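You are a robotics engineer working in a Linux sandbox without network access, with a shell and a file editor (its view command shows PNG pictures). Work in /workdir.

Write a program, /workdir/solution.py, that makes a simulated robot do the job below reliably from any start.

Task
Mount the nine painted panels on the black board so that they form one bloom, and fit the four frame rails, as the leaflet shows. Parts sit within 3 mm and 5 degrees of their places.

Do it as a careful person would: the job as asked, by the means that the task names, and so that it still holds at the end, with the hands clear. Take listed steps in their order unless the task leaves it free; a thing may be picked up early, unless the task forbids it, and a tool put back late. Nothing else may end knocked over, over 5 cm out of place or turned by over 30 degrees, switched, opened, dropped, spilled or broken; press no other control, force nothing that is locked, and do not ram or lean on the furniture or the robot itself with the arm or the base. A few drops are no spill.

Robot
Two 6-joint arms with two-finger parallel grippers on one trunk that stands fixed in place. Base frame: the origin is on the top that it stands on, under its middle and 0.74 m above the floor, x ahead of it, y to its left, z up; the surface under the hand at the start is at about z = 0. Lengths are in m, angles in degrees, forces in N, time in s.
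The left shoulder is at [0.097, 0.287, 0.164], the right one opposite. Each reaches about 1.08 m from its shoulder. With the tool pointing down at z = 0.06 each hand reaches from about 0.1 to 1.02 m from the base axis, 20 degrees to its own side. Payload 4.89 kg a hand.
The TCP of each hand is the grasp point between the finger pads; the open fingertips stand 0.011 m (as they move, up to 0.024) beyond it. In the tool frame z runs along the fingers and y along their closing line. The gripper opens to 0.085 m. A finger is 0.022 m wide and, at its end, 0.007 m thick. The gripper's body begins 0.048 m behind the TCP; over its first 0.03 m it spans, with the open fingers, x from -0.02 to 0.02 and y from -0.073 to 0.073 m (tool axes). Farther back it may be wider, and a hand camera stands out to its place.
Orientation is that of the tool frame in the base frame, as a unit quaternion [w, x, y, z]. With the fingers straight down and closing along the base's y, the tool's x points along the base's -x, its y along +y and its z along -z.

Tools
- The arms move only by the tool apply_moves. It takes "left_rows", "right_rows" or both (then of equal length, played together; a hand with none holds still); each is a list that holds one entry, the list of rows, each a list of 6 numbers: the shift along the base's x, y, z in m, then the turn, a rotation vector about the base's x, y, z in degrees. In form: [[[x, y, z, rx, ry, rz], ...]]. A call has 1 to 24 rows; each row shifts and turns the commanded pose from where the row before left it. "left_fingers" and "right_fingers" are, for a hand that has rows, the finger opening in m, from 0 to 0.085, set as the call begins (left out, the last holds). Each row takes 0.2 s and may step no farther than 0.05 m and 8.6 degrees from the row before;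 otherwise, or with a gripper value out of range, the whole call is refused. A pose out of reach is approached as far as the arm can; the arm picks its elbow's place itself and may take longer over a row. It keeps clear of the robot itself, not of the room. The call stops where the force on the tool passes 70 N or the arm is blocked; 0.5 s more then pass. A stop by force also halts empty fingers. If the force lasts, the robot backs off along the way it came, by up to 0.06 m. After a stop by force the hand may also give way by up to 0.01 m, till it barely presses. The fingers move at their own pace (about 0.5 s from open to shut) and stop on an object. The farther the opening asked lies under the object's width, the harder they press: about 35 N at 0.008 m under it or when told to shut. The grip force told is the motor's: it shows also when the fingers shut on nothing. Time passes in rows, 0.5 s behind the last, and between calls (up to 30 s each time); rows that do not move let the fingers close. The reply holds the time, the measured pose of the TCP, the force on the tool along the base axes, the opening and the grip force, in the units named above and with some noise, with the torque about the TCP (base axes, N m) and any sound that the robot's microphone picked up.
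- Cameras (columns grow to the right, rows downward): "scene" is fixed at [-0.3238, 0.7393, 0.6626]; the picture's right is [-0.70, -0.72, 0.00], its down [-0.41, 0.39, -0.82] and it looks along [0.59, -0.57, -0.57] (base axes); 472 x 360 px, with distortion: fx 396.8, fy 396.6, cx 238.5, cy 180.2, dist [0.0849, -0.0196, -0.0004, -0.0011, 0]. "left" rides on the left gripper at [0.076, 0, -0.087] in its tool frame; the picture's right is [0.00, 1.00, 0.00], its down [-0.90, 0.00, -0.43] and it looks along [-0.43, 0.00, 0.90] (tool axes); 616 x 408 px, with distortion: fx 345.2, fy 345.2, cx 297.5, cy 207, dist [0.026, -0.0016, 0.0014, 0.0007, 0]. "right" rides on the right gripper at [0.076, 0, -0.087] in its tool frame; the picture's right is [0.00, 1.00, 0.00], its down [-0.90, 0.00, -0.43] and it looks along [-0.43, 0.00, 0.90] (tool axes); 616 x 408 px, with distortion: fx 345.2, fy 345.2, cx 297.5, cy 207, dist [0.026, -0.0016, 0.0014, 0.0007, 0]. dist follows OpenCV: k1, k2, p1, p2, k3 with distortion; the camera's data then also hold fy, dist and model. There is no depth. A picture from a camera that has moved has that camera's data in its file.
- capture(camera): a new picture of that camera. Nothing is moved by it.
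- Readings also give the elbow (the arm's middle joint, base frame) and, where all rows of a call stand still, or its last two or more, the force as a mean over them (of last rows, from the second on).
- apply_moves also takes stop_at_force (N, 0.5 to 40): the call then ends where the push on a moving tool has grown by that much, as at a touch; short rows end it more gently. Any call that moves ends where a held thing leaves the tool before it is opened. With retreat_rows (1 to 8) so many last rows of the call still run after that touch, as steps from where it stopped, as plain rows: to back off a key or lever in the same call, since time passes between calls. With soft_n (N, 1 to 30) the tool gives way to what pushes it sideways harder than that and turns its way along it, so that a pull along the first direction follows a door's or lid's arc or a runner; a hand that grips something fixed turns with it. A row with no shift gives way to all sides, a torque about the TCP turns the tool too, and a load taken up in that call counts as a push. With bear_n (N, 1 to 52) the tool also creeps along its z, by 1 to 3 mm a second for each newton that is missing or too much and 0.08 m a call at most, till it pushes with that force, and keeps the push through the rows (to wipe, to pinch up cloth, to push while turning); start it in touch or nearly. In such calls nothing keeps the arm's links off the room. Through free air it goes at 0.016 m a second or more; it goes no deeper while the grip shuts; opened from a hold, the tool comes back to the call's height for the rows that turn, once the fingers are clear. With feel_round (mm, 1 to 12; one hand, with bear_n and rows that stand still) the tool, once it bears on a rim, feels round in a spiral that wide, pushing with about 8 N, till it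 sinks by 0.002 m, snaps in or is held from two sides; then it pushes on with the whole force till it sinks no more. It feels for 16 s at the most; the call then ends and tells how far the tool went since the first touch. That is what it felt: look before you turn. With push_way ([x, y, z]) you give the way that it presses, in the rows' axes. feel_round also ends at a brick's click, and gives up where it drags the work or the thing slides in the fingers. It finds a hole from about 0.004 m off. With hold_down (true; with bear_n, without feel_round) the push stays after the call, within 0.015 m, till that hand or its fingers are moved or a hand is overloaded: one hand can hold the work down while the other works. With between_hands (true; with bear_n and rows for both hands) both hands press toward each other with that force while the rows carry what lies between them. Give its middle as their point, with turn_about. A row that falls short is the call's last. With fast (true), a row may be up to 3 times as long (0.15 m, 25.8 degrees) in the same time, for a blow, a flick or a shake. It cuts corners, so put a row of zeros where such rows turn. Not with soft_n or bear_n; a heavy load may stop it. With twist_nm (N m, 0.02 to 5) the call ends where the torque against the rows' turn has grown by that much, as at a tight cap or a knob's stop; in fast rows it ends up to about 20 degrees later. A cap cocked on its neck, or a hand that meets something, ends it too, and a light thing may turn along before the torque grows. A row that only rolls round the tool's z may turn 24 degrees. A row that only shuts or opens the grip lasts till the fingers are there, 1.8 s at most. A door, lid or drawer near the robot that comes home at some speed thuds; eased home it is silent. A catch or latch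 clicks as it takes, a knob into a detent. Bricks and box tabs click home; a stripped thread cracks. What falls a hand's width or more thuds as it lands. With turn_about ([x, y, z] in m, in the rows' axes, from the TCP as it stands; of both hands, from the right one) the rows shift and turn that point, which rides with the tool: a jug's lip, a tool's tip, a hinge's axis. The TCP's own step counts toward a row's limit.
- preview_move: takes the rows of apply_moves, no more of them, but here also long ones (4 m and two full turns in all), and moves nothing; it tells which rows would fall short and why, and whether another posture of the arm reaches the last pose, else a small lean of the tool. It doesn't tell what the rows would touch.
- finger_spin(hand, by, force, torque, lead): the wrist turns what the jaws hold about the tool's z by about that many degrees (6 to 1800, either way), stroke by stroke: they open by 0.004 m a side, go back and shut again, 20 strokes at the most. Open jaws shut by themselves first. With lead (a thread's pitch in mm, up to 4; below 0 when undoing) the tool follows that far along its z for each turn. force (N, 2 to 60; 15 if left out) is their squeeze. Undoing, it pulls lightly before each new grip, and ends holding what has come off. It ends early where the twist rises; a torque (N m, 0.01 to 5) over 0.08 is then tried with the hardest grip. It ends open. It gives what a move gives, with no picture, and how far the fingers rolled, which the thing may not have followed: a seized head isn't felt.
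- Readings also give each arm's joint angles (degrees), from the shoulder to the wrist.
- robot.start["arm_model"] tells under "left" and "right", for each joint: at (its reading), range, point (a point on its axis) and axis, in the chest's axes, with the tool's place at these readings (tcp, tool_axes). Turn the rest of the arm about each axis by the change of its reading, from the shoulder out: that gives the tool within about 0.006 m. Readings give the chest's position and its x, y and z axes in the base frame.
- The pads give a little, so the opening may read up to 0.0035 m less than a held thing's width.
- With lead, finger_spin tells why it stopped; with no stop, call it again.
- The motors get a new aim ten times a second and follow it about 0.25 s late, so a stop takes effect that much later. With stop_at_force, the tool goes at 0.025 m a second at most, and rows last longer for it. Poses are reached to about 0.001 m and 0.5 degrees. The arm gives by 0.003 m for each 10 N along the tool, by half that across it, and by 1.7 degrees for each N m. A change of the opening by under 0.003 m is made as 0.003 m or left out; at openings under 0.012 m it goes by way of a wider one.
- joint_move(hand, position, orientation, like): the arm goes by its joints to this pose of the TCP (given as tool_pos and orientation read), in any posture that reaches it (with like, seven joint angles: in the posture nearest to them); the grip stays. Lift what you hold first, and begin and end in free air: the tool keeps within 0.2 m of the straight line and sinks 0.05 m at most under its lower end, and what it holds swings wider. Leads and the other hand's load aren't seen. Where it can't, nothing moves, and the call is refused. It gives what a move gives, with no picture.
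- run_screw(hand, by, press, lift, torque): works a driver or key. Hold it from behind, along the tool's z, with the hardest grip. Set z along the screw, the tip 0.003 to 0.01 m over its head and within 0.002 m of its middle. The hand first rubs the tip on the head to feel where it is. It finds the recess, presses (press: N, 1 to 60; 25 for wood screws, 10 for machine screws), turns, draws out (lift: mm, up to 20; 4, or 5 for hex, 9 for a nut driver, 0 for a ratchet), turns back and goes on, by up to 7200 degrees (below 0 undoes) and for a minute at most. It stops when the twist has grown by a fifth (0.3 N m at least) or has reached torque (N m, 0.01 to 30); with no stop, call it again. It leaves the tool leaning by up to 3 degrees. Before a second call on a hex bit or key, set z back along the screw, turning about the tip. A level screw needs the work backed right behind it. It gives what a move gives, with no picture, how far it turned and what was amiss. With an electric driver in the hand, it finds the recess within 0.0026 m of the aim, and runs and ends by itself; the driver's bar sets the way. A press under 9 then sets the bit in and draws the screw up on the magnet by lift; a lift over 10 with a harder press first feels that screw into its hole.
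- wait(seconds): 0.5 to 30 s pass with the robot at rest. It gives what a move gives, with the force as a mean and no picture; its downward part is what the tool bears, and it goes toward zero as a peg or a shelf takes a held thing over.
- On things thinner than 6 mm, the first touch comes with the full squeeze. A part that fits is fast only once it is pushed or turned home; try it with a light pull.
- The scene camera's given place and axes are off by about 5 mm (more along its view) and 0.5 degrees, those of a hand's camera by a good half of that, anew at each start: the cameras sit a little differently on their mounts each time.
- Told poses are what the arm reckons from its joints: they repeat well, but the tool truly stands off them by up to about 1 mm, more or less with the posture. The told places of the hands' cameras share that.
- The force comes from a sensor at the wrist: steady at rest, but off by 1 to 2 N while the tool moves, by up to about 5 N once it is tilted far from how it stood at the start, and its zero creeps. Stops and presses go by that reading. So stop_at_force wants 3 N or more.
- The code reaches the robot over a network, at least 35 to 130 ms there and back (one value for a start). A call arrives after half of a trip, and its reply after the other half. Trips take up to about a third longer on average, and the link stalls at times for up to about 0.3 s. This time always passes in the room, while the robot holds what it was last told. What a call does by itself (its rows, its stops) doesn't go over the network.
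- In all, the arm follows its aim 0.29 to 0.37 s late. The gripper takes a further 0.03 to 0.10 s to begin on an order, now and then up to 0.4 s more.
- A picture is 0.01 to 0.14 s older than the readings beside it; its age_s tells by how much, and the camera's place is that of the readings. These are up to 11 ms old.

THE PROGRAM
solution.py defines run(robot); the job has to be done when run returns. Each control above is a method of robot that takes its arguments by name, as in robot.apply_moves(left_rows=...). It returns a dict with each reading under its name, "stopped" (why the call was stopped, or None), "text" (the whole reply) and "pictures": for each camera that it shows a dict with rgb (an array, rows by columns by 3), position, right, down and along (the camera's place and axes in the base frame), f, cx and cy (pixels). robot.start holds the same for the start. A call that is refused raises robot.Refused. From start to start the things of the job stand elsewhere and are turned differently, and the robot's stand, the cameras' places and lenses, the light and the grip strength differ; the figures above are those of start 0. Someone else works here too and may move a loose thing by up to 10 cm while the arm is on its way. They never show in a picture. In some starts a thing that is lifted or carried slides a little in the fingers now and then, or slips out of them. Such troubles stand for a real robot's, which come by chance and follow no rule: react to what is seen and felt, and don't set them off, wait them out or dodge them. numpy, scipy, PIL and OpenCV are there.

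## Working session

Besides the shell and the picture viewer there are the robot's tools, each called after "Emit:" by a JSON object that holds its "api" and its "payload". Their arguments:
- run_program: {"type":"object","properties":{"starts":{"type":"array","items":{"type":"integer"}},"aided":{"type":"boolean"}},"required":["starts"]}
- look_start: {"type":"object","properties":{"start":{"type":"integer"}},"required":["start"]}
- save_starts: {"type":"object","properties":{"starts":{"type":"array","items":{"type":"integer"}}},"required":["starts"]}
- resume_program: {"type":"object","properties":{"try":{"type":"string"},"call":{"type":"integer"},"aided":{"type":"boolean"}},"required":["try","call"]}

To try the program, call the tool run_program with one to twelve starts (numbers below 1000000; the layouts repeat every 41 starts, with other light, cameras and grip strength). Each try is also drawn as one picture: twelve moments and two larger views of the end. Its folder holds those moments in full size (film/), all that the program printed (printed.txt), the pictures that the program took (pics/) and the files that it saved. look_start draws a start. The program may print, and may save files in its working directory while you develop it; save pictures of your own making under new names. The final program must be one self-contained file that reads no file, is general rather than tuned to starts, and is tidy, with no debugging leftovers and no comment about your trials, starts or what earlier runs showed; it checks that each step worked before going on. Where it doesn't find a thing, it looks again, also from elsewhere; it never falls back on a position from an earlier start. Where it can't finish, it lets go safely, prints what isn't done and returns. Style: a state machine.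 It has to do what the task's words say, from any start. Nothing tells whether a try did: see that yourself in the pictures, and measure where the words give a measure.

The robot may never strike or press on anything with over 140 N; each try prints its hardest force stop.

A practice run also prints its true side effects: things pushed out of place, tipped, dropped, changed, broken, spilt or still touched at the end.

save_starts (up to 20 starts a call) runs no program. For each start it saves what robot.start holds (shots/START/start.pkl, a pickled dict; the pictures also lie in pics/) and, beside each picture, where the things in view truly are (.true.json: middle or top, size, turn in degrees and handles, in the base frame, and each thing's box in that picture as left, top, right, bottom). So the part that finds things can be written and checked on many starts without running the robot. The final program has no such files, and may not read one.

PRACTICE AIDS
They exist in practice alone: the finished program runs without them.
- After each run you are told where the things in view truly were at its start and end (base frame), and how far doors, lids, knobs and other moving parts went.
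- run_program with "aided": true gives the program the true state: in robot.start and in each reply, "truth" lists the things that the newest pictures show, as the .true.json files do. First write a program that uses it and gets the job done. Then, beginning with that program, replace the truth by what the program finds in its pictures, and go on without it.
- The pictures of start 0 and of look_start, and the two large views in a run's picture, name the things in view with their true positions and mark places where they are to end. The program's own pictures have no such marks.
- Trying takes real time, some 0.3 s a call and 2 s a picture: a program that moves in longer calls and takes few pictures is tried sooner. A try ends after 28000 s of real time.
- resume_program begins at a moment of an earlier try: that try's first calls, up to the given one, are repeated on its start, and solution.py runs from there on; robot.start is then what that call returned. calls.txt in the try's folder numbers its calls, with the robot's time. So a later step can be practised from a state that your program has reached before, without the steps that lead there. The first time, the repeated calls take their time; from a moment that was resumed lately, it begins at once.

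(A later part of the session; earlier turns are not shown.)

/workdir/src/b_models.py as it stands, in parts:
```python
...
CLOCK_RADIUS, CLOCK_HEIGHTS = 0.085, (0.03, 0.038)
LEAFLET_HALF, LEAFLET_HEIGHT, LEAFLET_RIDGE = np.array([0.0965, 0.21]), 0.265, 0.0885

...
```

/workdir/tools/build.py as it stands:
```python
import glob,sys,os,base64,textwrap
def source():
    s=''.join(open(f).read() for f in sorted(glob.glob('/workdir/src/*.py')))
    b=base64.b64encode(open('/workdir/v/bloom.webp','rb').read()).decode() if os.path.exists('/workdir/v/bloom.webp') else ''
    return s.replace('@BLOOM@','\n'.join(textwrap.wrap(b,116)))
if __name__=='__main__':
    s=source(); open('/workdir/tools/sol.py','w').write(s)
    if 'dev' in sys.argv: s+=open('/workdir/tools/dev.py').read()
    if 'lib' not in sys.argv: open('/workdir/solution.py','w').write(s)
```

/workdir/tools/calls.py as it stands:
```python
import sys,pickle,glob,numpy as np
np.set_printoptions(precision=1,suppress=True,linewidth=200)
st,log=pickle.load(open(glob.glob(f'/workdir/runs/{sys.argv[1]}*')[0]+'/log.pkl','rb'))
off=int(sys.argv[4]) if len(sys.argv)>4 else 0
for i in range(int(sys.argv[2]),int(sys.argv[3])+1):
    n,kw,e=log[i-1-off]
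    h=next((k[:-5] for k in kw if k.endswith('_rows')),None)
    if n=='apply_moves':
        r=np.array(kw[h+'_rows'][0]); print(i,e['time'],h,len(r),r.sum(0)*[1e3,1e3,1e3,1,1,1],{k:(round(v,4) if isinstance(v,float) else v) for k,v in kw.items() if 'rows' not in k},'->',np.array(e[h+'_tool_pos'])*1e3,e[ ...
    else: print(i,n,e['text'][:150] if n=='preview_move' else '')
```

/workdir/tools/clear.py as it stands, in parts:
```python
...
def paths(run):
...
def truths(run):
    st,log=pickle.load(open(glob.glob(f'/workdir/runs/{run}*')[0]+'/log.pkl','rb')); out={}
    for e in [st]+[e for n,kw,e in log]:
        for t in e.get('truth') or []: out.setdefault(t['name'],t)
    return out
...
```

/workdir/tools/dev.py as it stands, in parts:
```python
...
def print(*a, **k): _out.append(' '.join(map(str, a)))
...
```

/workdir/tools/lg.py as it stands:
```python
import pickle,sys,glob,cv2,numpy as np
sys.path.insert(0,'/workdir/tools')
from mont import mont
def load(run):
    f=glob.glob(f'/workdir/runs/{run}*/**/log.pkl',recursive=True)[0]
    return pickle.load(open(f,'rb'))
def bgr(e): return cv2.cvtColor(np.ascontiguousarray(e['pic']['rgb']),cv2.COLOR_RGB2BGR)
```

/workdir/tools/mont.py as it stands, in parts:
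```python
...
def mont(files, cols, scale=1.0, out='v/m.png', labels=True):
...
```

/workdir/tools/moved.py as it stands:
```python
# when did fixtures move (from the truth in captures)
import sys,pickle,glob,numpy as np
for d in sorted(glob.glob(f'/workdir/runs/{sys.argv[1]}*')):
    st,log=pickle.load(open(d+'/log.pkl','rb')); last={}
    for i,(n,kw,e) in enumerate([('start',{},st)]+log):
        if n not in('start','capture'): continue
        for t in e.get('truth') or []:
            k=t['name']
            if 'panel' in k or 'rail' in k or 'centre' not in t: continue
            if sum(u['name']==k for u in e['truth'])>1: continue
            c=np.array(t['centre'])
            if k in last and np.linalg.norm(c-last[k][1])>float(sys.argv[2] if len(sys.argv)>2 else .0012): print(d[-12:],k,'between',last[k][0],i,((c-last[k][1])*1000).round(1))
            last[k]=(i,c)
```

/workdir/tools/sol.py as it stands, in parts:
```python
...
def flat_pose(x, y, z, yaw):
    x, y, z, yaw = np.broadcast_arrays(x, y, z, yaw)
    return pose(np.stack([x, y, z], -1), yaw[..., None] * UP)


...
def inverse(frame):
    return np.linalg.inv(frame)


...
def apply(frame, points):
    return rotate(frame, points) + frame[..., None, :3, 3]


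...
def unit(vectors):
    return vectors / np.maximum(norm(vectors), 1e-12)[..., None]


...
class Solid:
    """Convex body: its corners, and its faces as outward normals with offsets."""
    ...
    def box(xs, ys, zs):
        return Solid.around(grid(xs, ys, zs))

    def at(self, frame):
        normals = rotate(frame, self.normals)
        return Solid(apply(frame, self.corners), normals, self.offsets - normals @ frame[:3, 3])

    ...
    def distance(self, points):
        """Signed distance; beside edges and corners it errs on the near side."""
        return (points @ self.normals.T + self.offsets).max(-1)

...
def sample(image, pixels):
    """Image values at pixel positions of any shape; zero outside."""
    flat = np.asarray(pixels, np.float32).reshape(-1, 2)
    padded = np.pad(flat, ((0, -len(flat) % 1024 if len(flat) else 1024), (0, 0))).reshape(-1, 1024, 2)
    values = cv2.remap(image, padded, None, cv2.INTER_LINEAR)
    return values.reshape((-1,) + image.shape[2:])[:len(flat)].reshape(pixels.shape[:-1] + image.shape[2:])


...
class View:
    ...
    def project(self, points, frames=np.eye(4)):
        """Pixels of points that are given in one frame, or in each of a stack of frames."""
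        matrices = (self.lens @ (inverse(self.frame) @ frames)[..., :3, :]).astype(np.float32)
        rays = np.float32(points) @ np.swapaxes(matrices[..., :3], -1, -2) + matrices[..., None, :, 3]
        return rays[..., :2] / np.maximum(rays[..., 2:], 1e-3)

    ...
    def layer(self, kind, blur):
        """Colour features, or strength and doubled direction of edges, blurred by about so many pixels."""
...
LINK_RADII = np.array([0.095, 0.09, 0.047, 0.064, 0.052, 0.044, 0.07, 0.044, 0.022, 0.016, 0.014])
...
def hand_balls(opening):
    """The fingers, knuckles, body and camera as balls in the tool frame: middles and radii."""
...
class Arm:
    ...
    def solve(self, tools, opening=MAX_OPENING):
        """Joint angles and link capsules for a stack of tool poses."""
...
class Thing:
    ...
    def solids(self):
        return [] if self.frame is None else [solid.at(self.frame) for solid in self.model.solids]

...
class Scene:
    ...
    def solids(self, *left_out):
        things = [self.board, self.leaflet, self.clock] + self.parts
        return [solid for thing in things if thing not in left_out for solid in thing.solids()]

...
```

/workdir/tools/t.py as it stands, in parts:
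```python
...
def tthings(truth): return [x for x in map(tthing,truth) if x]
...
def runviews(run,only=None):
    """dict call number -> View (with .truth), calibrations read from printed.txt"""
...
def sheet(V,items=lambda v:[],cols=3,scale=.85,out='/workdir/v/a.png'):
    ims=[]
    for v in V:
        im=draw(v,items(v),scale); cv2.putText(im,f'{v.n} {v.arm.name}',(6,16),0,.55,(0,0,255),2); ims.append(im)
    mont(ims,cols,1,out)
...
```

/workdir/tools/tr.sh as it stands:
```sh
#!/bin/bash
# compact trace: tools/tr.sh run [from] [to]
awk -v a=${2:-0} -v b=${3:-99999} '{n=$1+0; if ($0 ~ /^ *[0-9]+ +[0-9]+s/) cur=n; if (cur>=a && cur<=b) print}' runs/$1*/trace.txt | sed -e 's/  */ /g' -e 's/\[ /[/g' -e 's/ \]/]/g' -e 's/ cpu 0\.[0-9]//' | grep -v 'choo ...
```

```bash
cd /workdir && tools/tr.sh 023_start436 60 260 | head -50; python3 tools/moved.py 023 | grep -v "back board"; python3 tools/clear.py 023_start434
```

```text
 64 139s cpu 7.3 survey>choose missing 
 76 139s plan>approach left panel 7 at [0.211 0.244 0.009] w 0.038 tilt 10 cost 1.0 open 0.060 out 0.000 rel 0.0 SEAT
 76 147s approach>grasp err [-0.3 -0.4 -0.2] -0.2 tilt 0.0/0
 82 153s grasp>lift w 0.0380 F [0. 0. 0.3]
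 STOP 88 stopped in row 6 (left hand): the held thing left the tool; the commanded pose is now the measured one
carry: the left arm did not get through: stopped in row 6 (left hand): the held thing left the tool; the commanded pose is now the measured one
 88 157s recover>let_go 
 88 160s let_go>choose 
 90 160s choose>seek panel 7 try 1
seek: panel 7 is nowhere to be seen
 179 275s recover>let_go 
 179 275s let_go>choose 
 179 275s plan>approach left panel 1 at [0.54 0.292 0.009] w 0.043 tilt 0 cost 0.0 open 0.065 out 0.000 rel 0.0 SEAT
 179 282s approach>grasp err [-0.2 0.2 -0.2] 0.9 tilt 0.0/0
grasp: the fingers did not close on panel 1
 188 288s recover>let_go 
 188 291s let_go>choose 
 190 291s choose>seek panel 1 try 1
 190 301s seek>choose missing panel 7
 195 301s plan>approach left panel 1 at [0.628 0.272 0.009] w 0.043 tilt 0 cost 0.0 open 0.065 out 0.000 rel 0.0 SEAT
 195 313s approach>grasp err [-0.2 0.7 -0.2] 0.7 tilt 0.0/0
 202 319s grasp>lift w 0.0432 F [0. 0. 1.2]
 209 334s align>insert B [0. -0.4] 0.08 slid [-1.1 -0.2 1.2] [-0.4 -0.2 0.3] rel 0.0 err [-0.3 0.3 -1.3] -0.3 tilt 0.2/0
 213 336s insert>check_entry dz -1.5 calls 1 F [-1.9 1.6 4.3]
 214 337s check_entry>release slid [0.2 -0. -0.3] [-0.1 -0.3 0.] rel 0.0 | off [-0.2 -0.6 -1.2] [0.1 0.3 0.1] max 0.7 -1.0 err [-0.1 -0.1 -1.2] 0.2 tilt 0.3/1
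 219 344s cpu 1.1 verify>choose panel 1 err [0.2 -0.7 -0.2] 0.2 tilt 0.8/0 | off [-0.1 -0.4 -0.2] [0. -0.8 0.2] max 0.5 0.1
 221 344s plan>approach left panel 3 at [0.321 0.265 0.009] w 0.048 tilt 0 cost 0.0 open 0.070 out 0.000 rel 0.0 SEAT
 221 355s cpu 1.1 approach>grasp err [-0.1 0.4 -0.3] -0.1 tilt 0.0/0
 228 362s grasp>lift w 0.0481 F [-0.3 0.5 0.8]
 235 375s align>insert B [-0.4 -0.4] -0.09 slid [-1. -0.1 1.] [0.1 1. -0.3] rel 0.0 err [-0.1 -0. -1.7] -0.0 tilt 1.0/0
 239 377s insert>check_entry dz -1.2 calls 1 F [0. 0.5 1.9]
 240 378s check_entry>release slid [-0. -0.1 0.1] [0.1 -1.8 -0.] rel 0.0 | off [0.4 -0.1 -1.5] [-0. -1.8 0.1] max 0.8 -0.8 err [0.3 0.2 -1.5] 0.1 tilt 1.8/1
 245 384s cpu 1.1 verify>choose panel 3 err [-0.7 0.4 -0.] 0.0 tilt 0.6/0 | off [-0.6 0. -0.] [-0.2 -0.5 0.1] max 0.8 0.2
 247 384s plan>approach left panel 9 at [0.454 0.328 0.009] w 0.048 tilt 0 cost 0.0 open 0.070 out 0.000 rel 0.0 SEAT
 247 391s approach>grasp err [-0.4 -0.3 -0.2] -0.5 tilt 0.0/0
 253 397s grasp>lift w 0.0481 F [-0.6 0.3 0.5]
 259 407s align>insert B [-0.3 -0.3] -0.07 slid [-1.1 0.2 1.1] [0. 0.8 0.] rel 0.0 err [-0.1 0.4 -1.] 0.3 tilt 0.8/0
023_start434 framing leaflet between 173 182 [ 1. -3.  0.]
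023_start440 poured clock face between 573 644 [-3. -5.  0.]
023_start434 framing leaflet [(15, 175, 'ball[ 0.    -0.048 -0.05 ]'), (17, 179, 'ball[ 0.    -0.045 -0.05 ]'), (18, 176, 'ball[ 0.    -0.045 -0.05 ]'), (18, 177, 'ball[ 0.    -0.045 -0.05 ]')]
023_start434 clock leaflet [(58, 372, 'ball[ 0.    -0.039 -0.05 ]'), (59, 371, 'ball[ 0.    -0.039 -0.05 ]'), (59, 373, 'ball[ 0.    -0.039 -0.05 ]'), (88, 375, 'link7')]
```

View /workdir/runs/023_start436/film.png

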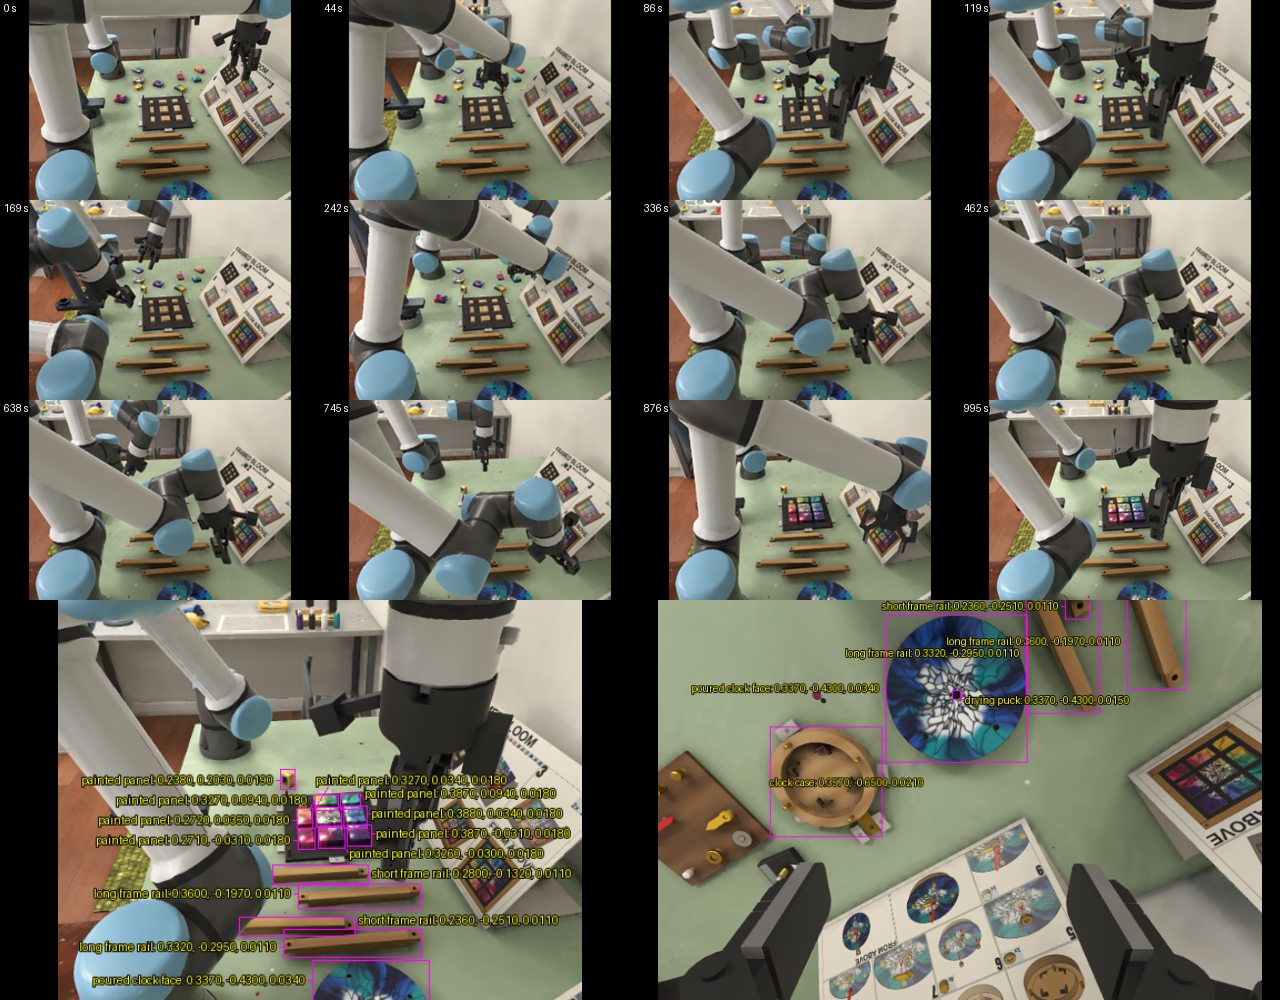

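```bash
cd /workdir && python3 tools/calls.py 023_start436 82 92 | cut -c1-330; cat > tools/x.py <<'E'
from t import *
V=runviews('023_start436',range(88,125))
ims=[]
for v in list(V.values())[:8]:
    t=[t for t in v.truth if t['name']=='painted panel' and t['centre'][2]>.012]
    print(v.n,t[:1])
    u=v.project(np.array([[.238,.203,.019]]))[0].astype(int)
    im=cv2.cvtColor((v.rgb*v.balance).clip(0,255).astype(np.uint8),cv2.COLOR_RGB2BGR); im=np.pad(im,((200,200),(200,200),(0,0)))
    u=np.clip(u,-100,[700,500])+200
    ims.append(cv2.resize(im[u[1]-70:u[1]+70,u[0]-70:u[0]+70],None,fx=2.6,fy=2.6,interpolation=cv2.INTER_CUBIC))
mont(ims,4,1,'/workdir/v/a.png')
E
python3 tools/x.py | cut -c1-400
```

```text
82 capture 
83 149.7 left 5 [ -5.8   7.2 -48.9  -0.4  -0.    1.5] {'left_fingers': 0.06} -> [214.8 238.7  53.5] [-0.078, 0.452, 0.888, 0.038] F [-0.1, 0.1, 0.7] T [-0.06, -0.02, 0.02] w 0.0603 0.1  []
84 151.4 left 5 [ -2.6   3.8 -25.7   0.1  -0.1  -0.3] {'stop_at_force': 7} -> [212.4 242.9  28.4] [-0.078, 0.452, 0.888, 0.038] F [0.1, -0.1, 0.1] T [-0.01, 0.04, 0.02] w 0.0603 0.0  []
85 153.2 left 4 [0. 0. 0. 0. 0. 0.] {'left_fingers': 0.027} -> [212.3 242.9  28.3] [-0.077, 0.456, 0.886, 0.038] F [0.0, 0.0, 0.3] T [-0.03, 0.02, 0.03] w 0.038 36.4  []
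86 154.7 left 4 [ 0.  0. 49.  0.  0.  0.] {} -> [212.  242.9  77.1] [-0.077, 0.456, 0.886, 0.038] F [0.1, 0.6, -0.3] T [-0.11, 0.03, 0.03] w 0.038 37.3  []
87 preview_move every row is in reach
88 156.7 left 24 [  56.9 -148.5    0.2   -3.7   -6.7 -125.6] {} -> [226.4 207.8  76.8] [-0.053, 0.676, 0.734, 0.028] F [-0.2, -0.1, 0.3] T [-0.03, -0.02, 0.0] w 0.0273 0.1 stopped in row 6 (left hand): the held thing left the tool; the commanded pose is now the  []
89 158.4 left 4 [0. 0. 0. 0. 0. 0.] {'left_fingers': 0.0425} -> [226.4 207.8  76.8] [-0.052, 0.676, 0.734, 0.027] F [-0.3, 0.0, 0.0] T [-0.04, -0.03, 0.0] w 0.0423 0.0  []
90 159.8 left 3 [ 0.   0.  28.2  0.   0.   0. ] {} -> [226.1 207.7 105.3] [-0.052, 0.676, 0.734, 0.027] F [0.1, -0.1, 0.1] T [-0.02, 0.03, 0.02] w 0.0423 0.0  []
91 preview_move every row is in reach
92 162.3 left 8 [ -0.7 -29.9  50.   19.1  -1.1  -5.1] {'left_fingers': 0.085} -> [225.1 177.1 155.2] [-0.156, 0.69, 0.689, 0.159] F [0.6, 0.0, 0.9] T [-0.14, 0.12, 0.07] w 0.0847 0.1  []
94 [{'name': 'painted panel', 'centre': [0.238, 0.203, 0.019], 'size': [0.038, 0.033, 0.018], 'yaw': 44.0, 'tilt': 90, 'foot_top_z': [0.0, 0.038]}]
98 [{'name': 'painted panel', 'centre': [0.238, 0.203, 0.019], 'size': [0.038, 0.033, 0.018], 'yaw': 44.0, 'tilt': 90, 'foot_top_z': [0.0, 0.038]}]
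102 [{'name': 'painted panel', 'centre': [0.238, 0.203, 0.019], 'size': [0.038, 0.033, 0.018], 'yaw': 44.0, 'tilt': 90, 'foot_top_z': [0.0, 0.038]}]
107 [{'name': 'painted panel', 'centre': [0.238, 0.203, 0.019], 'size': [0.038, 0.033, 0.018], 'yaw': 44.0, 'tilt': 90, 'foot_top_z': [0.0, 0.038]}]
111 [{'name': 'painted panel', 'centre': [0.238, 0.203, 0.019], 'size': [0.038, 0.033, 0.018], 'yaw': 44.0, 'tilt': 90, 'foot_top_z': [0.0, 0.038]}]
115 [{'name': 'painted panel', 'centre': [0.238, 0.203, 0.019], 'size': [0.038, 0.033, 0.018], 'yaw': 44.0, 'tilt': 90, 'foot_top_z': [0.0, 0.038]}]
119 [{'name': 'painted panel', 'centre': [0.238, 0.203, 0.019], 'size': [0.038, 0.033, 0.018], 'yaw': 44.0, 'tilt': 90, 'foot_top_z': [0.0, 0.038]}]
123 [{'name': 'painted panel', 'centre': [0.238, 0.203, 0.019], 'size': [0.038, 0.033, 0.018], 'yaw': 44.0, 'tilt': 90, 'foot_top_z': [0.0, 0.038]}]
```

View /workdir/v/a.png

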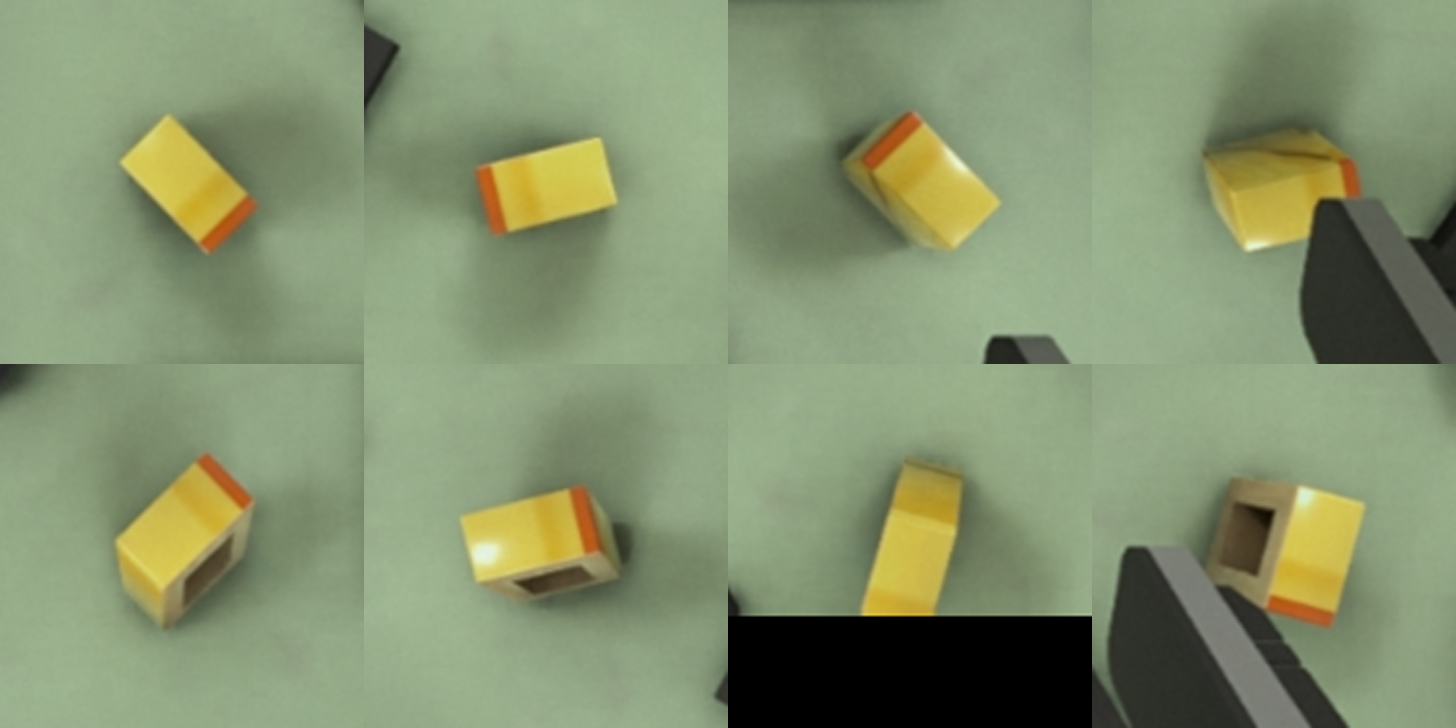

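```bash
cd /workdir && tools/tr.sh 023_start434 150 200; python3 tools/calls.py 023_start434 170 184 | cut -c1-300; cat tools/clear.py
```

```text
 150 251s plan>approach left panel 3 at [0.524 0.196 0.009] w 0.043 tilt 20 cost 2.0 open 0.065 out 0.000 rel 0.0 SEAT
 150 264s approach>grasp err [-0.2 -0.5 -0.3] -0.1 tilt 0.0/0
grasp: the fingers did not close on panel 3
 161 270s recover>let_go 
 161 273s let_go>choose 
 163 273s choose>seek panel 3 try 1
 163 280s seek>choose missing 
 167 280s plan>approach left panel 3 at [0.599 0.194 0.009] w 0.043 tilt 20 cost 2.0 open 0.065 out 0.000 rel 0.0 SEAT
 167 288s approach>grasp err [0. -0.5 -0.2] -0.3 tilt 0.0/0
 173 294s grasp>lift w 0.0428 F [-0.1 0.1 0.1]
 180 307s align>insert B [0. -0.2] -0.26 slid [-0.7 -0.2 0.8] [0.1 0. 0.3] rel 0.0 err [-0. -1.4 -0.8] 0.0 tilt 0.2/0
 184 309s insert>check_entry dz -0.7 calls 1 F [-0.4 -0.6 3.1]
 185 310s check_entry>release slid [-0.8 0.3 1.3] [-0. -0.5 0.6] rel 0.0 | off [0.5 -0.7 -1.6] [-0.4 0. -0.2] max 1.0 -1.4 err [0.4 -2.5 -1.6] -0.4 tilt 0.4/0
 190 317s verify>choose panel 3 err [-0.1 -0.5 0.1] 0.3 tilt 0.6/0 | off [0.1 0.9 0.1] [0. 0.6 0.4] max 1.1 0.4
 192 317s plan>approach left panel 4 at [0.428 0.103 0.009] w 0.038 tilt 0 cost 0.0 open 0.060 out 0.000 rel 0.0 SEAT
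 192 322s approach>grasp err [-0.6 -0.3 -0.2] -0.2 tilt 0.0/0
 198 328s grasp>lift w 0.0380 F [0.2 1. 0.6]
170 preview_move every row is in reach
171 286.5 left 21 [ 39.2  -6.2 -56.3   6.3 -60.5 -99.4] {'left_fingers': 0.065} -> [577.7 219.6 103.7] [0.155, 0.422, 0.89, -0.073] F [0.3, -0.4, 0.3] T [0.03, 0.03, 0.02] w 0.0652 0.1  []
172 wait 
173 capture 
174 289.9 left 5 [ 12.6 -13.7 -49.7  -0.2  -0.1   1.5] {'left_fingers': 0.057} -> [590.7 206.3  54. ] [0.158, 0.412, 0.894, -0.074] F [-0.1, 0.0, 0.8] T [-0.03, 0.0, 0.03] w 0.0572 0.0  []
175 291.8 left 5 [  5.8  -7.6 -26.    0.2  -0.    0.2] {'stop_at_force': 7} -> [596.1 199.1  27.3] [0.158, 0.411, 0.895, -0.074] F [0.0, 0.1, 0.0] T [-0.05, -0.02, 0.01] w 0.0572 0.1  []
176 293.6 left 4 [0. 0. 0. 0. 0. 0.] {'left_fingers': 0.032} -> [596.  199.1  27.2] [0.158, 0.411, 0.895, -0.074] F [-0.1, 0.1, 0.1] T [-0.06, -0.02, 0.02] w 0.0428 33.6  []
177 295.1 left 4 [ 0.   0.  49.9  0.   0.   0. ] {} -> [596.4 198.8  77.9] [0.158, 0.411, 0.895, -0.074] F [0.0, -0.4, -0.5] T [-0.03, -0.04, 0.02] w 0.0428 34.4  []
178 preview_move every row is in reach
179 300.9 left 24 [-209.3 -323.1   85.4   -0.2    0.5  -40.7] {} -> [ 387.5 -125.5  163.3] [0.121, 0.695, 0.698, -0.123] F [0.1, 0.7, 0.0] T [-0.1, -0.01, 0.01] w 0.0428 34.4  []
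180 302.7 left 5 [  0.    0.  -86.2   0.    0.    0. ] {} -> [ 387.1 -124.5   77.1] [0.121, 0.695, 0.698, -0.123] F [-0.3, 0.5, -0.1] T [-0.08, -0.06, 0.03] w 0.0428 34.9  []
181 wait 
182 capture 
183 305.9 left 3 [-0.   0.7  0.4 -0.2 -0.  -0.2] {} -> [ 387.1 -124.    77.7] [0.124, 0.697, 0.695, -0.124] F [-0.1, -0.4, 0.4] T [0.07, -0.05, 0.01] w 0.0428 34.1  []
184 307.3 left 3 [ -0.    0.2 -25.7   0.1   0.2   0.1] {} -> [ 387.  -124.1   51.7] [0.124, 0.697, 0.695, -0.124] F [-0.3, -0.5, -0.1] T [0.06, -0.06, 0.03] w 0.0428 34.5  []
# least true clearance of hand/wrist/arm to leaflet(s) along the played rows
from t import *
import sys
def paths(run):
    st,log=pickle.load(open(glob.glob(f'/workdir/runs/{run}*')[0]+'/log.pkl','rb')); arms={h:Arm(h,st) for h in('left','right')}
    for i,(n,kw,e) in enumerate(log,1):
        if n=='apply_moves':
            h=next(k[:-5] for k in kw if k.endswith('_rows')); a=arms[h]; p=a.pose; T=[]
            for r in kw[h+'_rows'][0]:
                for k in range(3):
                    r3=np.array(r)/3; q=pose(turn=r3[3:])@p; q[:3,3]=p[:3,3]+r3[:3]; p=q; T.append(p)
            if not e['stopped']: yield i,a,np.array(T),e[h+'_width']
        if 'left_tool_pos' in e:
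            for a in arms.values(): a.read(e)
def truths(run):
    st,log=pickle.load(open(glob.glob(f'/workdir/runs/{run}*')[0]+'/log.pkl','rb')); out={}
    for e in [st]+[e for n,kw,e in log]:
        for t in e.get('truth') or []: out.setdefault(t['name'],t)
    return out
if __name__=='__main__':
  for d in sorted(glob.glob(f'/workdir/runs/{sys.argv[1]}*')):
    run=d.split('/')[-1]+'/../'+d.split('/')[-1]; tr=truths(run)
    for name in ('framing leaflet','clock leaflet'):
        if name not in tr: continue
        t=tr[name]; S=LEAF.solids[0].at(flat_pose(*t['centre'][:2],0,t['yaw']+90)); res=[]
        for i,a,T,w in paths(run):
            m,r=hand_balls(w); g=S.distance(apply(T,m))-r
            L=a.solve(T)[1]; P=L[:,:8,:1]+np.linspace(0,1,9)[:,None]*(L[:,:8,1:]-L[:,:8,:1]); gl=(S.distance(P)-LINK_RADII[:8,None]).min((0,2))
            res.append((round(min(g.min(),gl.min())*1000),i,'ball%s'%m[g.min(0).argmin()] if g.min()<gl.min() else 'link%d'%gl.argmin()))
        print(d[-12:],name,sorted(res)[:4])
```

```bash
cd /workdir && tools/tr.sh 023_start440 0 330 | grep -E "seek|survey|:"; tools/tr.sh 023_start440 520 900
```

```text
 10 112s cpu25.4 calibrate>survey missing clock face,panel 1,panel 2,short rail,short rail,long rail,long rail
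 65 176s cpu11.6 survey>choose missing long rail,long rail
 93 176s choose>seek far long rail try 0
 93 193s cpu 6.1 seek>choose missing long rail
 105 193s choose>seek far long rail try 0
 PREVIEW 120 right hand would fall short: row 10, 11, 12, 13, 14, 15, 16, 17, 18, 19 (row 10: the arm can't take that pose from this posture; short by 0.014 m and 9.0 deg
 PREVIEW 123 right hand would fall short: row 12, 13, 14, 15, 16, 17, 18 (row 12: the arm can't take that pose from this posture; short by 0.025 m and 7.0 degrees; no cle
 PREVIEW 124 right hand would fall short: row 11, 12, 13, 14, 15, 16, 17, 18 (row 11: the arm can't take that pose from this posture; short by 0.007 m and 3.0 degrees; no
 PREVIEW 125 right hand would fall short: row 10, 11, 12, 13, 14, 15, 16, 17, 18 (row 10: the arm can't take that pose from this posture; short by 0.014 m and 9.0 degrees
 PREVIEW 126 right hand would fall short: row 10, 11, 12, 13, 14, 15, 16, 17, 18 (row 10: the arm can't take that pose from this posture; short by 0.023 m and 3.0 degrees
seek: long rail is nowhere to be seen
 194 347s choose>seek near long rail try 0
 PREVIEW 207 right hand would fall short: row 12, 13, 14, 15, 16, 17, 18, 19, 20 (row 12: the arm can't take that pose from this posture; short by 0.016 m and 14.0 degree
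 PREVIEW 208 right hand would fall short: row 13, 14, 15, 16, 17, 18, 19 (row 13: the arm can't take that pose from this posture; short by 0.007 m and 7.0 degrees; no cle
 PREVIEW 209 right hand would fall short: row 13, 14, 15, 16, 17, 18, 19 (row 13: the arm can't take that pose from this posture; short by 0.011 m and 10.0 degrees; no cl
 PREVIEW 210 right hand would fall short: row 12, 13, 14, 15, 16, 17, 18, 19 (row 12: the arm can't take that pose from this posture; short by 0.016 m and 14.0 degrees; n
 PREVIEW 268 left hand would fall short: row 18, 19 (row 18: the arm can't take that pose from this posture; short by 0.008 m and 6.0 degrees; no clear posture reaches th
 PREVIEW 269 left hand would fall short: row 19, 20 (row 19: the arm can't take that pose from this posture; short by 0.014 m and 10.0 degrees; no clear posture reaches t
 PREVIEW 270 left hand would fall short: row 14, 15, 16, 17, 18, 19 (row 14: the arm can't take that pose from this posture; short by 0.028 m and 2.0 degrees; no clear po
 PREVIEW 271 left hand would fall short: row 13, 14, 15, 16, 17, 18, 19 (row 13: the arm can't take that pose from this posture; short by 0.006 m and 3.0 degrees; no clea
 PREVIEW 272 left hand would fall short: row 18, 19, 20, 21, 22, 23 (row 18: the arm can't take that pose from this posture; short by 0.046 m and 27.0 degrees; no clear p
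 PREVIEW 273 left hand would fall short: row 17, 18, 19, 20 (row 17: the arm can't take that pose from this posture; short by 0.019 m and 4.0 degrees; no clear posture re
 PREVIEW 274 left hand would fall short: row 12, 13, 14, 15, 16, 17, 18, 19 (row 12: the arm can't take that pose from this posture; short by 0.02 m and 12.0 degrees; no 
 PREVIEW 275 left hand would fall short: row 12, 13, 14, 15, 16, 17, 18, 19 (row 12: the arm can't take that pose from this posture; short by 0.027 m and 7.0 degrees; no 
 PREVIEW 276 left hand would fall short: row 22, 23, 24 (row 22: the arm can't take that pose from this posture; short by 0.017 m and 3.0 degrees; no clear posture reache
 PREVIEW 277 left hand would fall short: row 22, 23, 24 (row 22: the arm can't take that pose from this posture; short by 0.004 m and 1.0 degrees; no clear posture reache
 PREVIEW 278 left hand would fall short: row 17, 18, 19, 20, 21, 22, 23 (row 17: the arm can't take that pose from this posture; short by 0.045 m and 14.0 degrees; no cle
 PREVIEW 279 left hand would fall short: row 17, 18, 19, 20, 21, 22, 23 (row 17: the arm can't take that pose from this posture; short by 0.031 m and 3.0 degrees; no clea
 PREVIEW 280 left hand would fall short: row 18 (row 18: the arm can't take that pose from this posture; short by 0.014 m and 16.0 degrees; another posture of the arm rea
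 PREVIEW 281 left hand would fall short: row 12, 13 (row 12: the arm can't take that pose from this posture; short by 0.007 m and 3.0 degrees; another posture of the arm 
seek: long rail is nowhere to be seen
 520 852s align>insert B [-0.3 -0.1] -0.28 slid [-0.5 -0.2 0.4] [-0. -0.1 0.] rel 0.0055 err [0.2 0.1 -0.8] 0.1 tilt 0.2/0
 524 854s insert>check_entry dz 6.1 calls 1 F [-0.5 -0.1 1.]
 525 855s check_entry>release slid [0. -0. -0.] [0. -0.1 0.] rel 0.0055 | off [0.5 0. 6.2] [0.1 -0.1 -0.2] max 0.6 6.3 err [0.5 0.2 -0.8] -0.5 tilt 0.2/0
 530 861s verify>choose panel 5 err [0.8 0.1 -0.] -0.1 tilt 0.1/0 | off [0.4 -0. -0.] [-0.1 -0. 0.2] max 0.6 0.0
 532 861s plan>approach right short rail at [0.312 -0.351 0.011] w 0.018 tilt 10 cost 2.4 open 0.040 out 0.000 rel 0.003 SEAT
 532 873s cpu 1.9 approach>grasp err [0.2 -0.2 -0.1] 0.3 tilt 0.0/0
 540 880s grasp>lift w 0.0180 F [-0.7 0.5 0.]
 546 889s align>insert B [0.2 0.2] -0.17 slid [0.1 0.5 0.1] [-0. -0.1 0.3] rel 0.003 err [0.2 0.3 -0.1] -0.4 tilt 0.1/0
 550 892s insert>check_entry dz 3.0 calls 1 F [-0.4 0.3 0.]
 551 892s check_entry>release slid [0. -0. 0.2] [-0. 0. 0.1] rel 0.003 | off [0.7 0. 2.8] [-0.1 0.1 -0.] max 0.7 3.0 err [0.2 0.1 -0.2] -0.3 tilt 0.2/0
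 557 905s cpu 2.1 verify>choose right short rail err [-0.2 -0.4 -0.6] -0.2 tilt 0.2/0 | off [0.6 0. -0.6] [-0.1 -0.3 180.] max 0.7 -0.4
 561 905s cpu 1.6 plan>approach right short rail at [0.465 -0.435 0.011] w 0.018 tilt 0 cost 1.4 open 0.040 out 0.025 rel 0.0055 SEAT
 561 914s cpu 1.8 approach>choose err [239.5 -186.2 0.] 23.3 tilt 0.0/0
 567 914s plan>approach right short rail at [0.507 -0.425 0.011] w 0.018 tilt 0 cost 1.4 open 0.040 out 0.000 rel 0.0055 SEAT
 567 919s cpu 1.8 approach>grasp err [233.5 -187.6 0.3] 23.3 tilt 0.0/0
 573 926s grasp>lift w 0.0180 F [-0.3 0.3 0.5]
 580 940s align>align B [0. -0.] -0.01 slid [5.9 0.4 -4.6] [0.1 -4.5 -0.1] rel 0.0055 err [-6.1 210.1 58.7] 0.1 tilt 4.5/0
 584 944s align>insert B [-0. -0.2] 0.05 slid [0. -0. -0.2] [0.1 0.1 0.] rel 0.0055 err [0.1 210. 56.2] 0.2 tilt 0.4/0
 588 946s insert>work_in dz 20.6 calls 1 F [0.3 0.5 0.9]
 589 999s work_in>check_entry dz 16.4 calls 5 F [-0.5 -3.6 9.3]
 594 1004s check_entry>align slid [-0. 0.1 -0.3] [0.1 -0.1 -0.1] rel 0.0055 | off [-6.5 6. 14.9] [0.2 2.9 4.9] max 17.3 20.3 err [-6.4 215.7 14.9] 4.9 tilt 2.9/0
 598 1008s align>insert B [-0.3 0.3] 0.12 slid [0. 0. -0.3] [0.1 -0.1 -0.] rel 0.0055 err [-6.1 215.9 61.2] 5.0 tilt 2.8/0
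 602 1010s insert>work_in dz 20.6 calls 1 F [-0.7 0.1 1.]
 603 1063s work_in>check_entry dz 20.2 calls 5 F [1.2 -1.3 8.2]
 608 1068s check_entry>align slid [0.3 -0.2 -0.5] [0.3 0.6 -0.] rel 0.0055 | off [-5.5 0.1 20.6] [-0.1 0.7 -0.6] max 5.8 22.0 err [-5.9 209.3 20.6] -0.6 tilt 0.7/0
 612 1072s align>insert B [-0.4 0.9] 0.01 slid [0. -0. -0.3] [0.3 0.1 -0.] rel 0.0055 err [-6.4 208.9 57.1] -0.8 tilt 0.9/0
 616 1074s insert>work_in dz 21.3 calls 1 F [-0.1 0.4 1.1]
 617 1127s work_in>check_entry dz 21.0 calls 5 F [0.9 -2.6 9.7]
check_entry: short rail won't go in
 624 1132s cpu 1.2 recover>carry 
 628 1140s align>insert B [-0.4 0.9] 0.01 slid [-0. 0. -0.7] [0.2 0.8 -0.3] rel 0.0 err [-12.3 285.2 55.8] 0.5 tilt 0.7/0
 632 1143s insert>release dz 3.6 calls 1 F [-1. 0.4 1.5]
 636 1147s plan>approach left short rail at [0.32 0.111 0.011] w 0.018 tilt 0 cost 1.4 open 0.040 out 0.000 rel 0.0055 SEAT
 636 1160s cpu 2.4 approach>choose err [-11. 284.9 -9.] -0.6 tilt 0.0/0
 644 1160s choose>seek left short rail try 3
 644 1272s cpu30.8 seek>choose missing 
 703 1272s plan>approach left short rail at [0.266 -0.239 0.011] w 0.018 tilt 0 cost 1.4 open 0.040 out 0.000 rel 0.0055 SEAT
 703 1290s approach>grasp err [-0. 0.3 -0.1] -0.3 tilt 0.0/0
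 712 1296s grasp>lift w 0.0180 F [1.4 -0.4 1.5]
 718 1306s align>insert B [-0.2 0.9] -0.13 slid [0.4 -0.3 0.4] [0.1 -0.1 0.1] rel 0.0055 err [0.4 0.4 -0.6] -0.3 tilt 0.1/0
 722 1308s insert>check_entry dz 5.0 calls 1 F [1.2 -0.5 0.9]
 723 1309s check_entry>release slid [-0.1 0.1 0.5] [0. 0.2 0.] rel 0.0055 | off [0.5 0.2 4.6] [0.2 -0.2 -0.2] max 0.9 5.1 err [-0.2 0.4 -1.4] -0.4 tilt 0.3/0
 729 1321s verify>choose left short rail err [-0.6 -0.1 -0.6] -0.2 tilt 0.3/0 | off [0.1 -0.3 -0.6] [0.1 -0.4 -179.9] max 0.6 -0.4
 733 1321s plan>approach right long rail at [0.308 0.111 0.011] w 0.018 tilt 0 cost 1.4 open 0.040 out 0.000 rel 0.0055 SEAT
 733 1338s approach>grasp err [-0.3 -0. -0.2] 0.3 tilt 0.0/0
 743 1343s grasp>lift w 0.0180 F [-0.4 0. 0.2]
 749 1355s align>insert B [0.2 1.] -0.14 slid [-0.2 0.3 1.1] [0. -0.8 0.1] rel 0.003 err [-0.2 -0.4 -1.8] -0.2 tilt 0.7/0
 753 1357s insert>work_in dz 8.6 calls 1 F [-0.5 -0.3 1.3]
 754 1394s work_in>check_entry dz -2.7 calls 3 F [-11.5 6.2 1.]
 757 1395s check_entry>release slid [-0.5 0.2 0.2] [-0. 0.7 -0.2] rel 0.003 | off [0.4 -2.1 -3.] [0.7 1.3 0.1] max 2.4 -1.3 err [-0.5 0.2 -3.] -0.2 tilt 1.5/2
 763 1408s verify>choose near long rail err [0.1 0.3 -0.4] -0.4 tilt 1.2/0 | off [-0.1 -0.8 -0.4] [1.9 -0. -180.] max 0.9 -0.2
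 767 1408s plan>approach left long rail at [0.288 -0.299 0.011] w 0.018 tilt 0 cost 1.4 open 0.040 out 0.000 rel 0.0055 SEAT
 767 1429s approach>grasp err [0.3 0.2 -0.1] -0.3 tilt 0.0/0
 778 1434s grasp>lift w 0.0180 F [1.1 -0.3 1.3]
 787 1456s align>insert B [-0. -0.5] -0.22 slid [0.2 0.2 -0.3] [0. -0.2 -0.] rel 0.0055 err [0.1 0.2 0.2] 0.1 tilt 0.2/0
 791 1458s insert>work_in dz 7.0 calls 1 F [0.6 -0.7 3.8]
 792 1474s work_in>check_entry dz -1.3 calls 3 F [1.9 0.4 1.7]
 795 1476s check_entry>release slid [-0.4 -0.1 -0.5] [-0. -0.3 0.1] rel 0.0055 | off [-0.4 0.8 -1.] [0.1 -0.6 0.1] max 1.2 -0.7 err [-0.2 0.2 -1.] -0.1 tilt 0.6/0
 801 1495s verify>choose far long rail err [-0.7 0.3 -0.5] -0.1 tilt 0.1/0 | off [-0.1 -0.4 -0.5] [0. -0.1 -179.9] max 0.5 -0.4
 807 1495s choose>inspect far long rail try 4
 807 1500s cpu 4.3 inspect>finish 
 811 1500s finish>None 
All panels and rails are seated.
```

```bash
cd /workdir && cat > tools/x.py <<'E'
from clear import *
run='023_start434'; t=truths(run)['framing leaflet']; print(t)
F=flat_pose(*t['centre'][:2],0,t['yaw']+90)
S=LEAF.solids[0].at(F); B=Solid.box((-.0965,.0965),(-.21,.21),(0,.265)).at(F)
for i,a,T,w in paths(run):
    if 171<=i<=181:
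        m,r=hand_balls(w)
        for nm,s in(('tent',S),('box',B)):
            g=s.distance(apply(T,m))-r; k=np.unravel_index(g.argmin(),g.shape)
            L=a.solve(T)[1]; P=L[:,:8,:1]+np.linspace(0,1,9)[:,None]*(L[:,:8,1:]-L[:,:8,:1]); gl=(s.distance(P)-LINK_RADII[:8,None]); kl=np.unravel_index(gl.argmin(),gl.shape)
            print(i,nm,'ball',round(g.min()*1e3),k[0],'/',len(T),m[k[1]],apply(inverse(F)@T[k[0]],m[k[1]][None])[0],'link',round(gl.min()*1e3),kl[:2],apply(inverse(F),P[kl][None])[0])
V=runviews(run,[167,173,182])
sheet(list(V.values()),lambda v:tthings(v.truth),cols=3,scale=.9)
E
python3 tools/x.py; ls runs/023_start434/film
```

```text
{'name': 'framing leaflet', 'centre': [0.589, -0.064, 0.133], 'size': [0.42, 0.193, 0.265], 'yaw': -87.0, 'tilt': 0, 'foot_top_z': [0.0, 0.265]}
171 tent ball 30 17 / 63 [ 0.   -0.05 -0.05] [-0.002  0.261  0.222] link 52 (np.int64(47), np.int64(7)) [-0.012  0.306  0.235]
171 box ball 26 28 / 63 [ 0.   -0.05 -0.05] [-0.021  0.257  0.222] link 52 (np.int64(47), np.int64(7)) [-0.012  0.306  0.235]
174 tent ball 23 8 / 15 [ 0.    -0.048 -0.05 ] [-0.033  0.254  0.101] link 37 (np.int64(8), np.int64(7)) [-0.001  0.291  0.129]
174 box ball 23 8 / 15 [ 0.    -0.048 -0.05 ] [-0.033  0.254  0.101] link 37 (np.int64(8), np.int64(7)) [-0.001  0.291  0.129]
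175 tent ball 15 14 / 15 [ 0.    -0.048 -0.05 ] [-0.027  0.246  0.075] link 30 (np.int64(14), np.int64(7)) [0.004 0.284 0.103]
175 box ball 15 14 / 15 [ 0.    -0.048 -0.05 ] [-0.027  0.246  0.075] link 30 (np.int64(14), np.int64(7)) [0.004 0.284 0.103]
176 tent ball 18 0 / 12 [ 0.    -0.045 -0.05 ] [-0.025  0.249  0.074] link 30 (np.int64(0), np.int64(7)) [0.004 0.284 0.102]
176 box ball 18 0 / 12 [ 0.    -0.045 -0.05 ] [-0.025  0.249  0.074] link 30 (np.int64(0), np.int64(7)) [0.004 0.284 0.102]
177 tent ball 18 0 / 12 [ 0.    -0.045 -0.05 ] [-0.025  0.249  0.081] link 30 (np.int64(0), np.int64(7)) [0.004 0.284 0.109]
177 box ball 18 0 / 12 [ 0.    -0.045 -0.05 ] [-0.025  0.249  0.081] link 30 (np.int64(0), np.int64(7)) [0.004 0.284 0.109]
179 tent ball 17 0 / 72 [ 0.    -0.045 -0.05 ] [-0.025  0.248  0.131] link 30 (np.int64(0), np.int64(7)) [0.005 0.284 0.159]
179 box ball -49 36 / 72 [0.007 0.025 0.019] [-0.049  0.144  0.22 ] link 6 (np.int64(24), np.int64(7)) [-0.017  0.253  0.315]
180 tent ball 96 8 / 15 [0.004 0.031 0.013] [-0.173 -0.053  0.064] link 130 (np.int64(8), np.int64(7)) [-0.203 -0.024  0.152]
180 box ball 41 0 / 15 [ 0.     0.045 -0.075] [-0.158 -0.028  0.224] link 28 (np.int64(2), np.int64(4)) [-0.176  0.195  0.339]
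00_0s.png
01_26s.png
02_70s.png
03_94s.png
04_148s.png
05_193s.png
06_272s.png
07_339s.png
08_471s.png
09_598s.png
10_776s.png
11_862s.png
```

View /workdir/v/a.png

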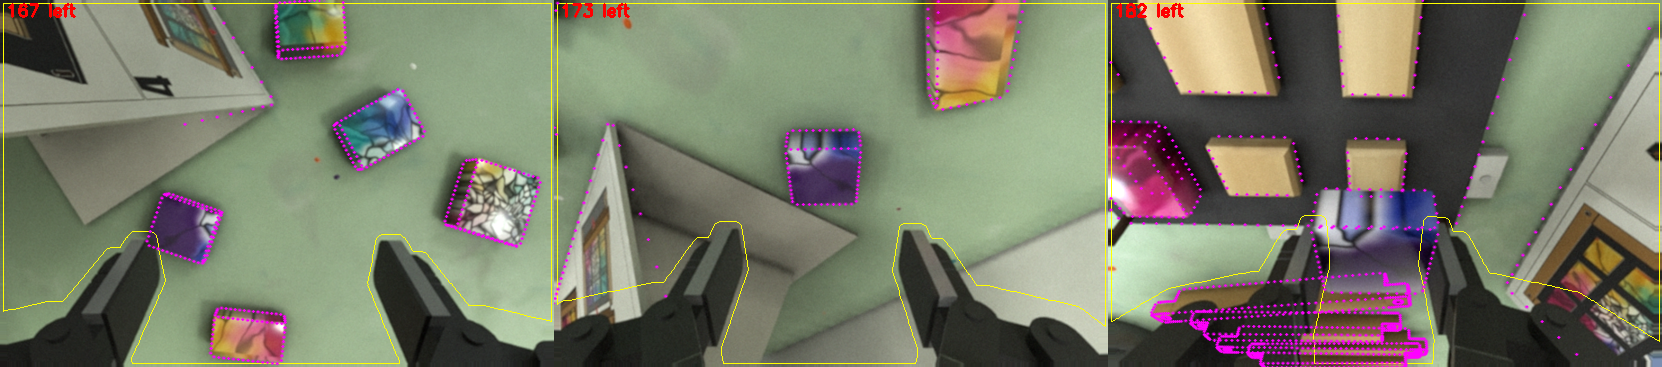

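```bash
cd /workdir && cat > tools/x.py <<'E'
from clear import *
import collections
print(collections.Counter(str(truths(d.split('/')[-1])['framing leaflet']['size']) for d in glob.glob('/workdir/runs/02[23]*')))
for run in ('023_start434','023_start430','022_start410'):
    t=truths(run)['framing leaflet']; F=flat_pose(*t['centre'][:2],0,t['yaw']+90)
    V=runviews(run,range(0,180))
    angs=np.arange(15,42,1.); tot=np.zeros((len(angs),2))
    for v in V.values():
        for k,a in enumerate(angs):
            d=np.array([np.sin(np.radians(a)),0,np.cos(np.radians(a))])
            for j,y in enumerate((-.21,.21)):
                P=np.array([-.0965,y,0])+np.linspace(.05,.28,40)[:,None]*d
                if (apply(inverse(v.frame)@F,P)[:,2]<.05).any(): continue
                px=v.project(P,F); w=unit(v.project(P+.002*d,F)-px); s=sample(v.layer('edge',2),px)
                tot[k,j]+=(sample(v.clear,px)*(s[:,0]*(w[:,1]**2-w[:,0]**2)-s[:,1]*2*w[:,0]*w[:,1])).sum()
    print(run,angs[tot.argmax(0)],tot.T.round(0))
E
python3 tools/x.py
```

```text
Counter({'[0.42, 0.193, 0.265]': 24})
023_start434 [29. 29.] [[ 5.  4.  4.  4.  5.  6.  8. 11. 14. 17. 21. 25. 32. 42. 42. 30. 25. 22. 17. 12.  9.  7.  6.  5.  4.  4.  4.]
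 [ 9. 12.  6.  3.  2.  0.  0. -2. -1. 14. 14. 21. 33. 49. 80. 76. 61. 52. 39. 27. 21. 19. 17. 16. 17. 17. 18.]]
023_start430 [28. 21.] [[ 6.  7.  7.  8.  8.  9. 10. 11. 12. 14. 17. 21. 26. 30. 27. 23. 21. 21. 20. 18. 15. 13. 10.  8.  7.  6.  7.]
 [ 0.  0.  1.  1.  1.  1.  2.  1.  1.  1.  0.  0.  0.  0.  0.  0.  0.  0.  0.  0.  0.  0.  0.  0.  0.  0.  0.]]
022_start410 [27. 29.] [[ 2.  2.  2.  3.  3.  4.  4.  5.  6.  6.  7.  7.  7.  7.  7.  6.  6.  5.  5.  5.  5.  5.  5.  5.  5.  5.  5.]
 [ 1.  1.  2.  2.  3.  4.  5.  7. 10. 13. 19. 27. 39. 51. 54. 42. 32. 35. 40. 41. 35. 32. 29. 23. 18. 16. 15.]]
```

```bash
cd /workdir && sed -i 's/np.array(\[0.0965, 0.21\]), 0.265, 0.0885/np.array([0.0965, 0.21]), 0.265, 0.043/' src/b_models.py && grep -n "LEAFLET_RIDGE =" src/b_models.py; cat > tools/x.py <<'E'
from t import *
V=runviews('023_start440',list(range(64,125))+[567,573,580])
print(list(V))
L=list(V.values()); L=L[:9]+L[-3:]
sheet(L,lambda v:[],cols=3,scale=.85)
E
python3 tools/x.py
```

```text
14:LEAFLET_HALF, LEAFLET_HEIGHT, LEAFLET_RIDGE = np.array([0.0965, 0.21]), 0.265, 0.043
[65, 69, 74, 78, 82, 89, 93, 97, 101, 105, 109, 115, 119, 567, 573]
```

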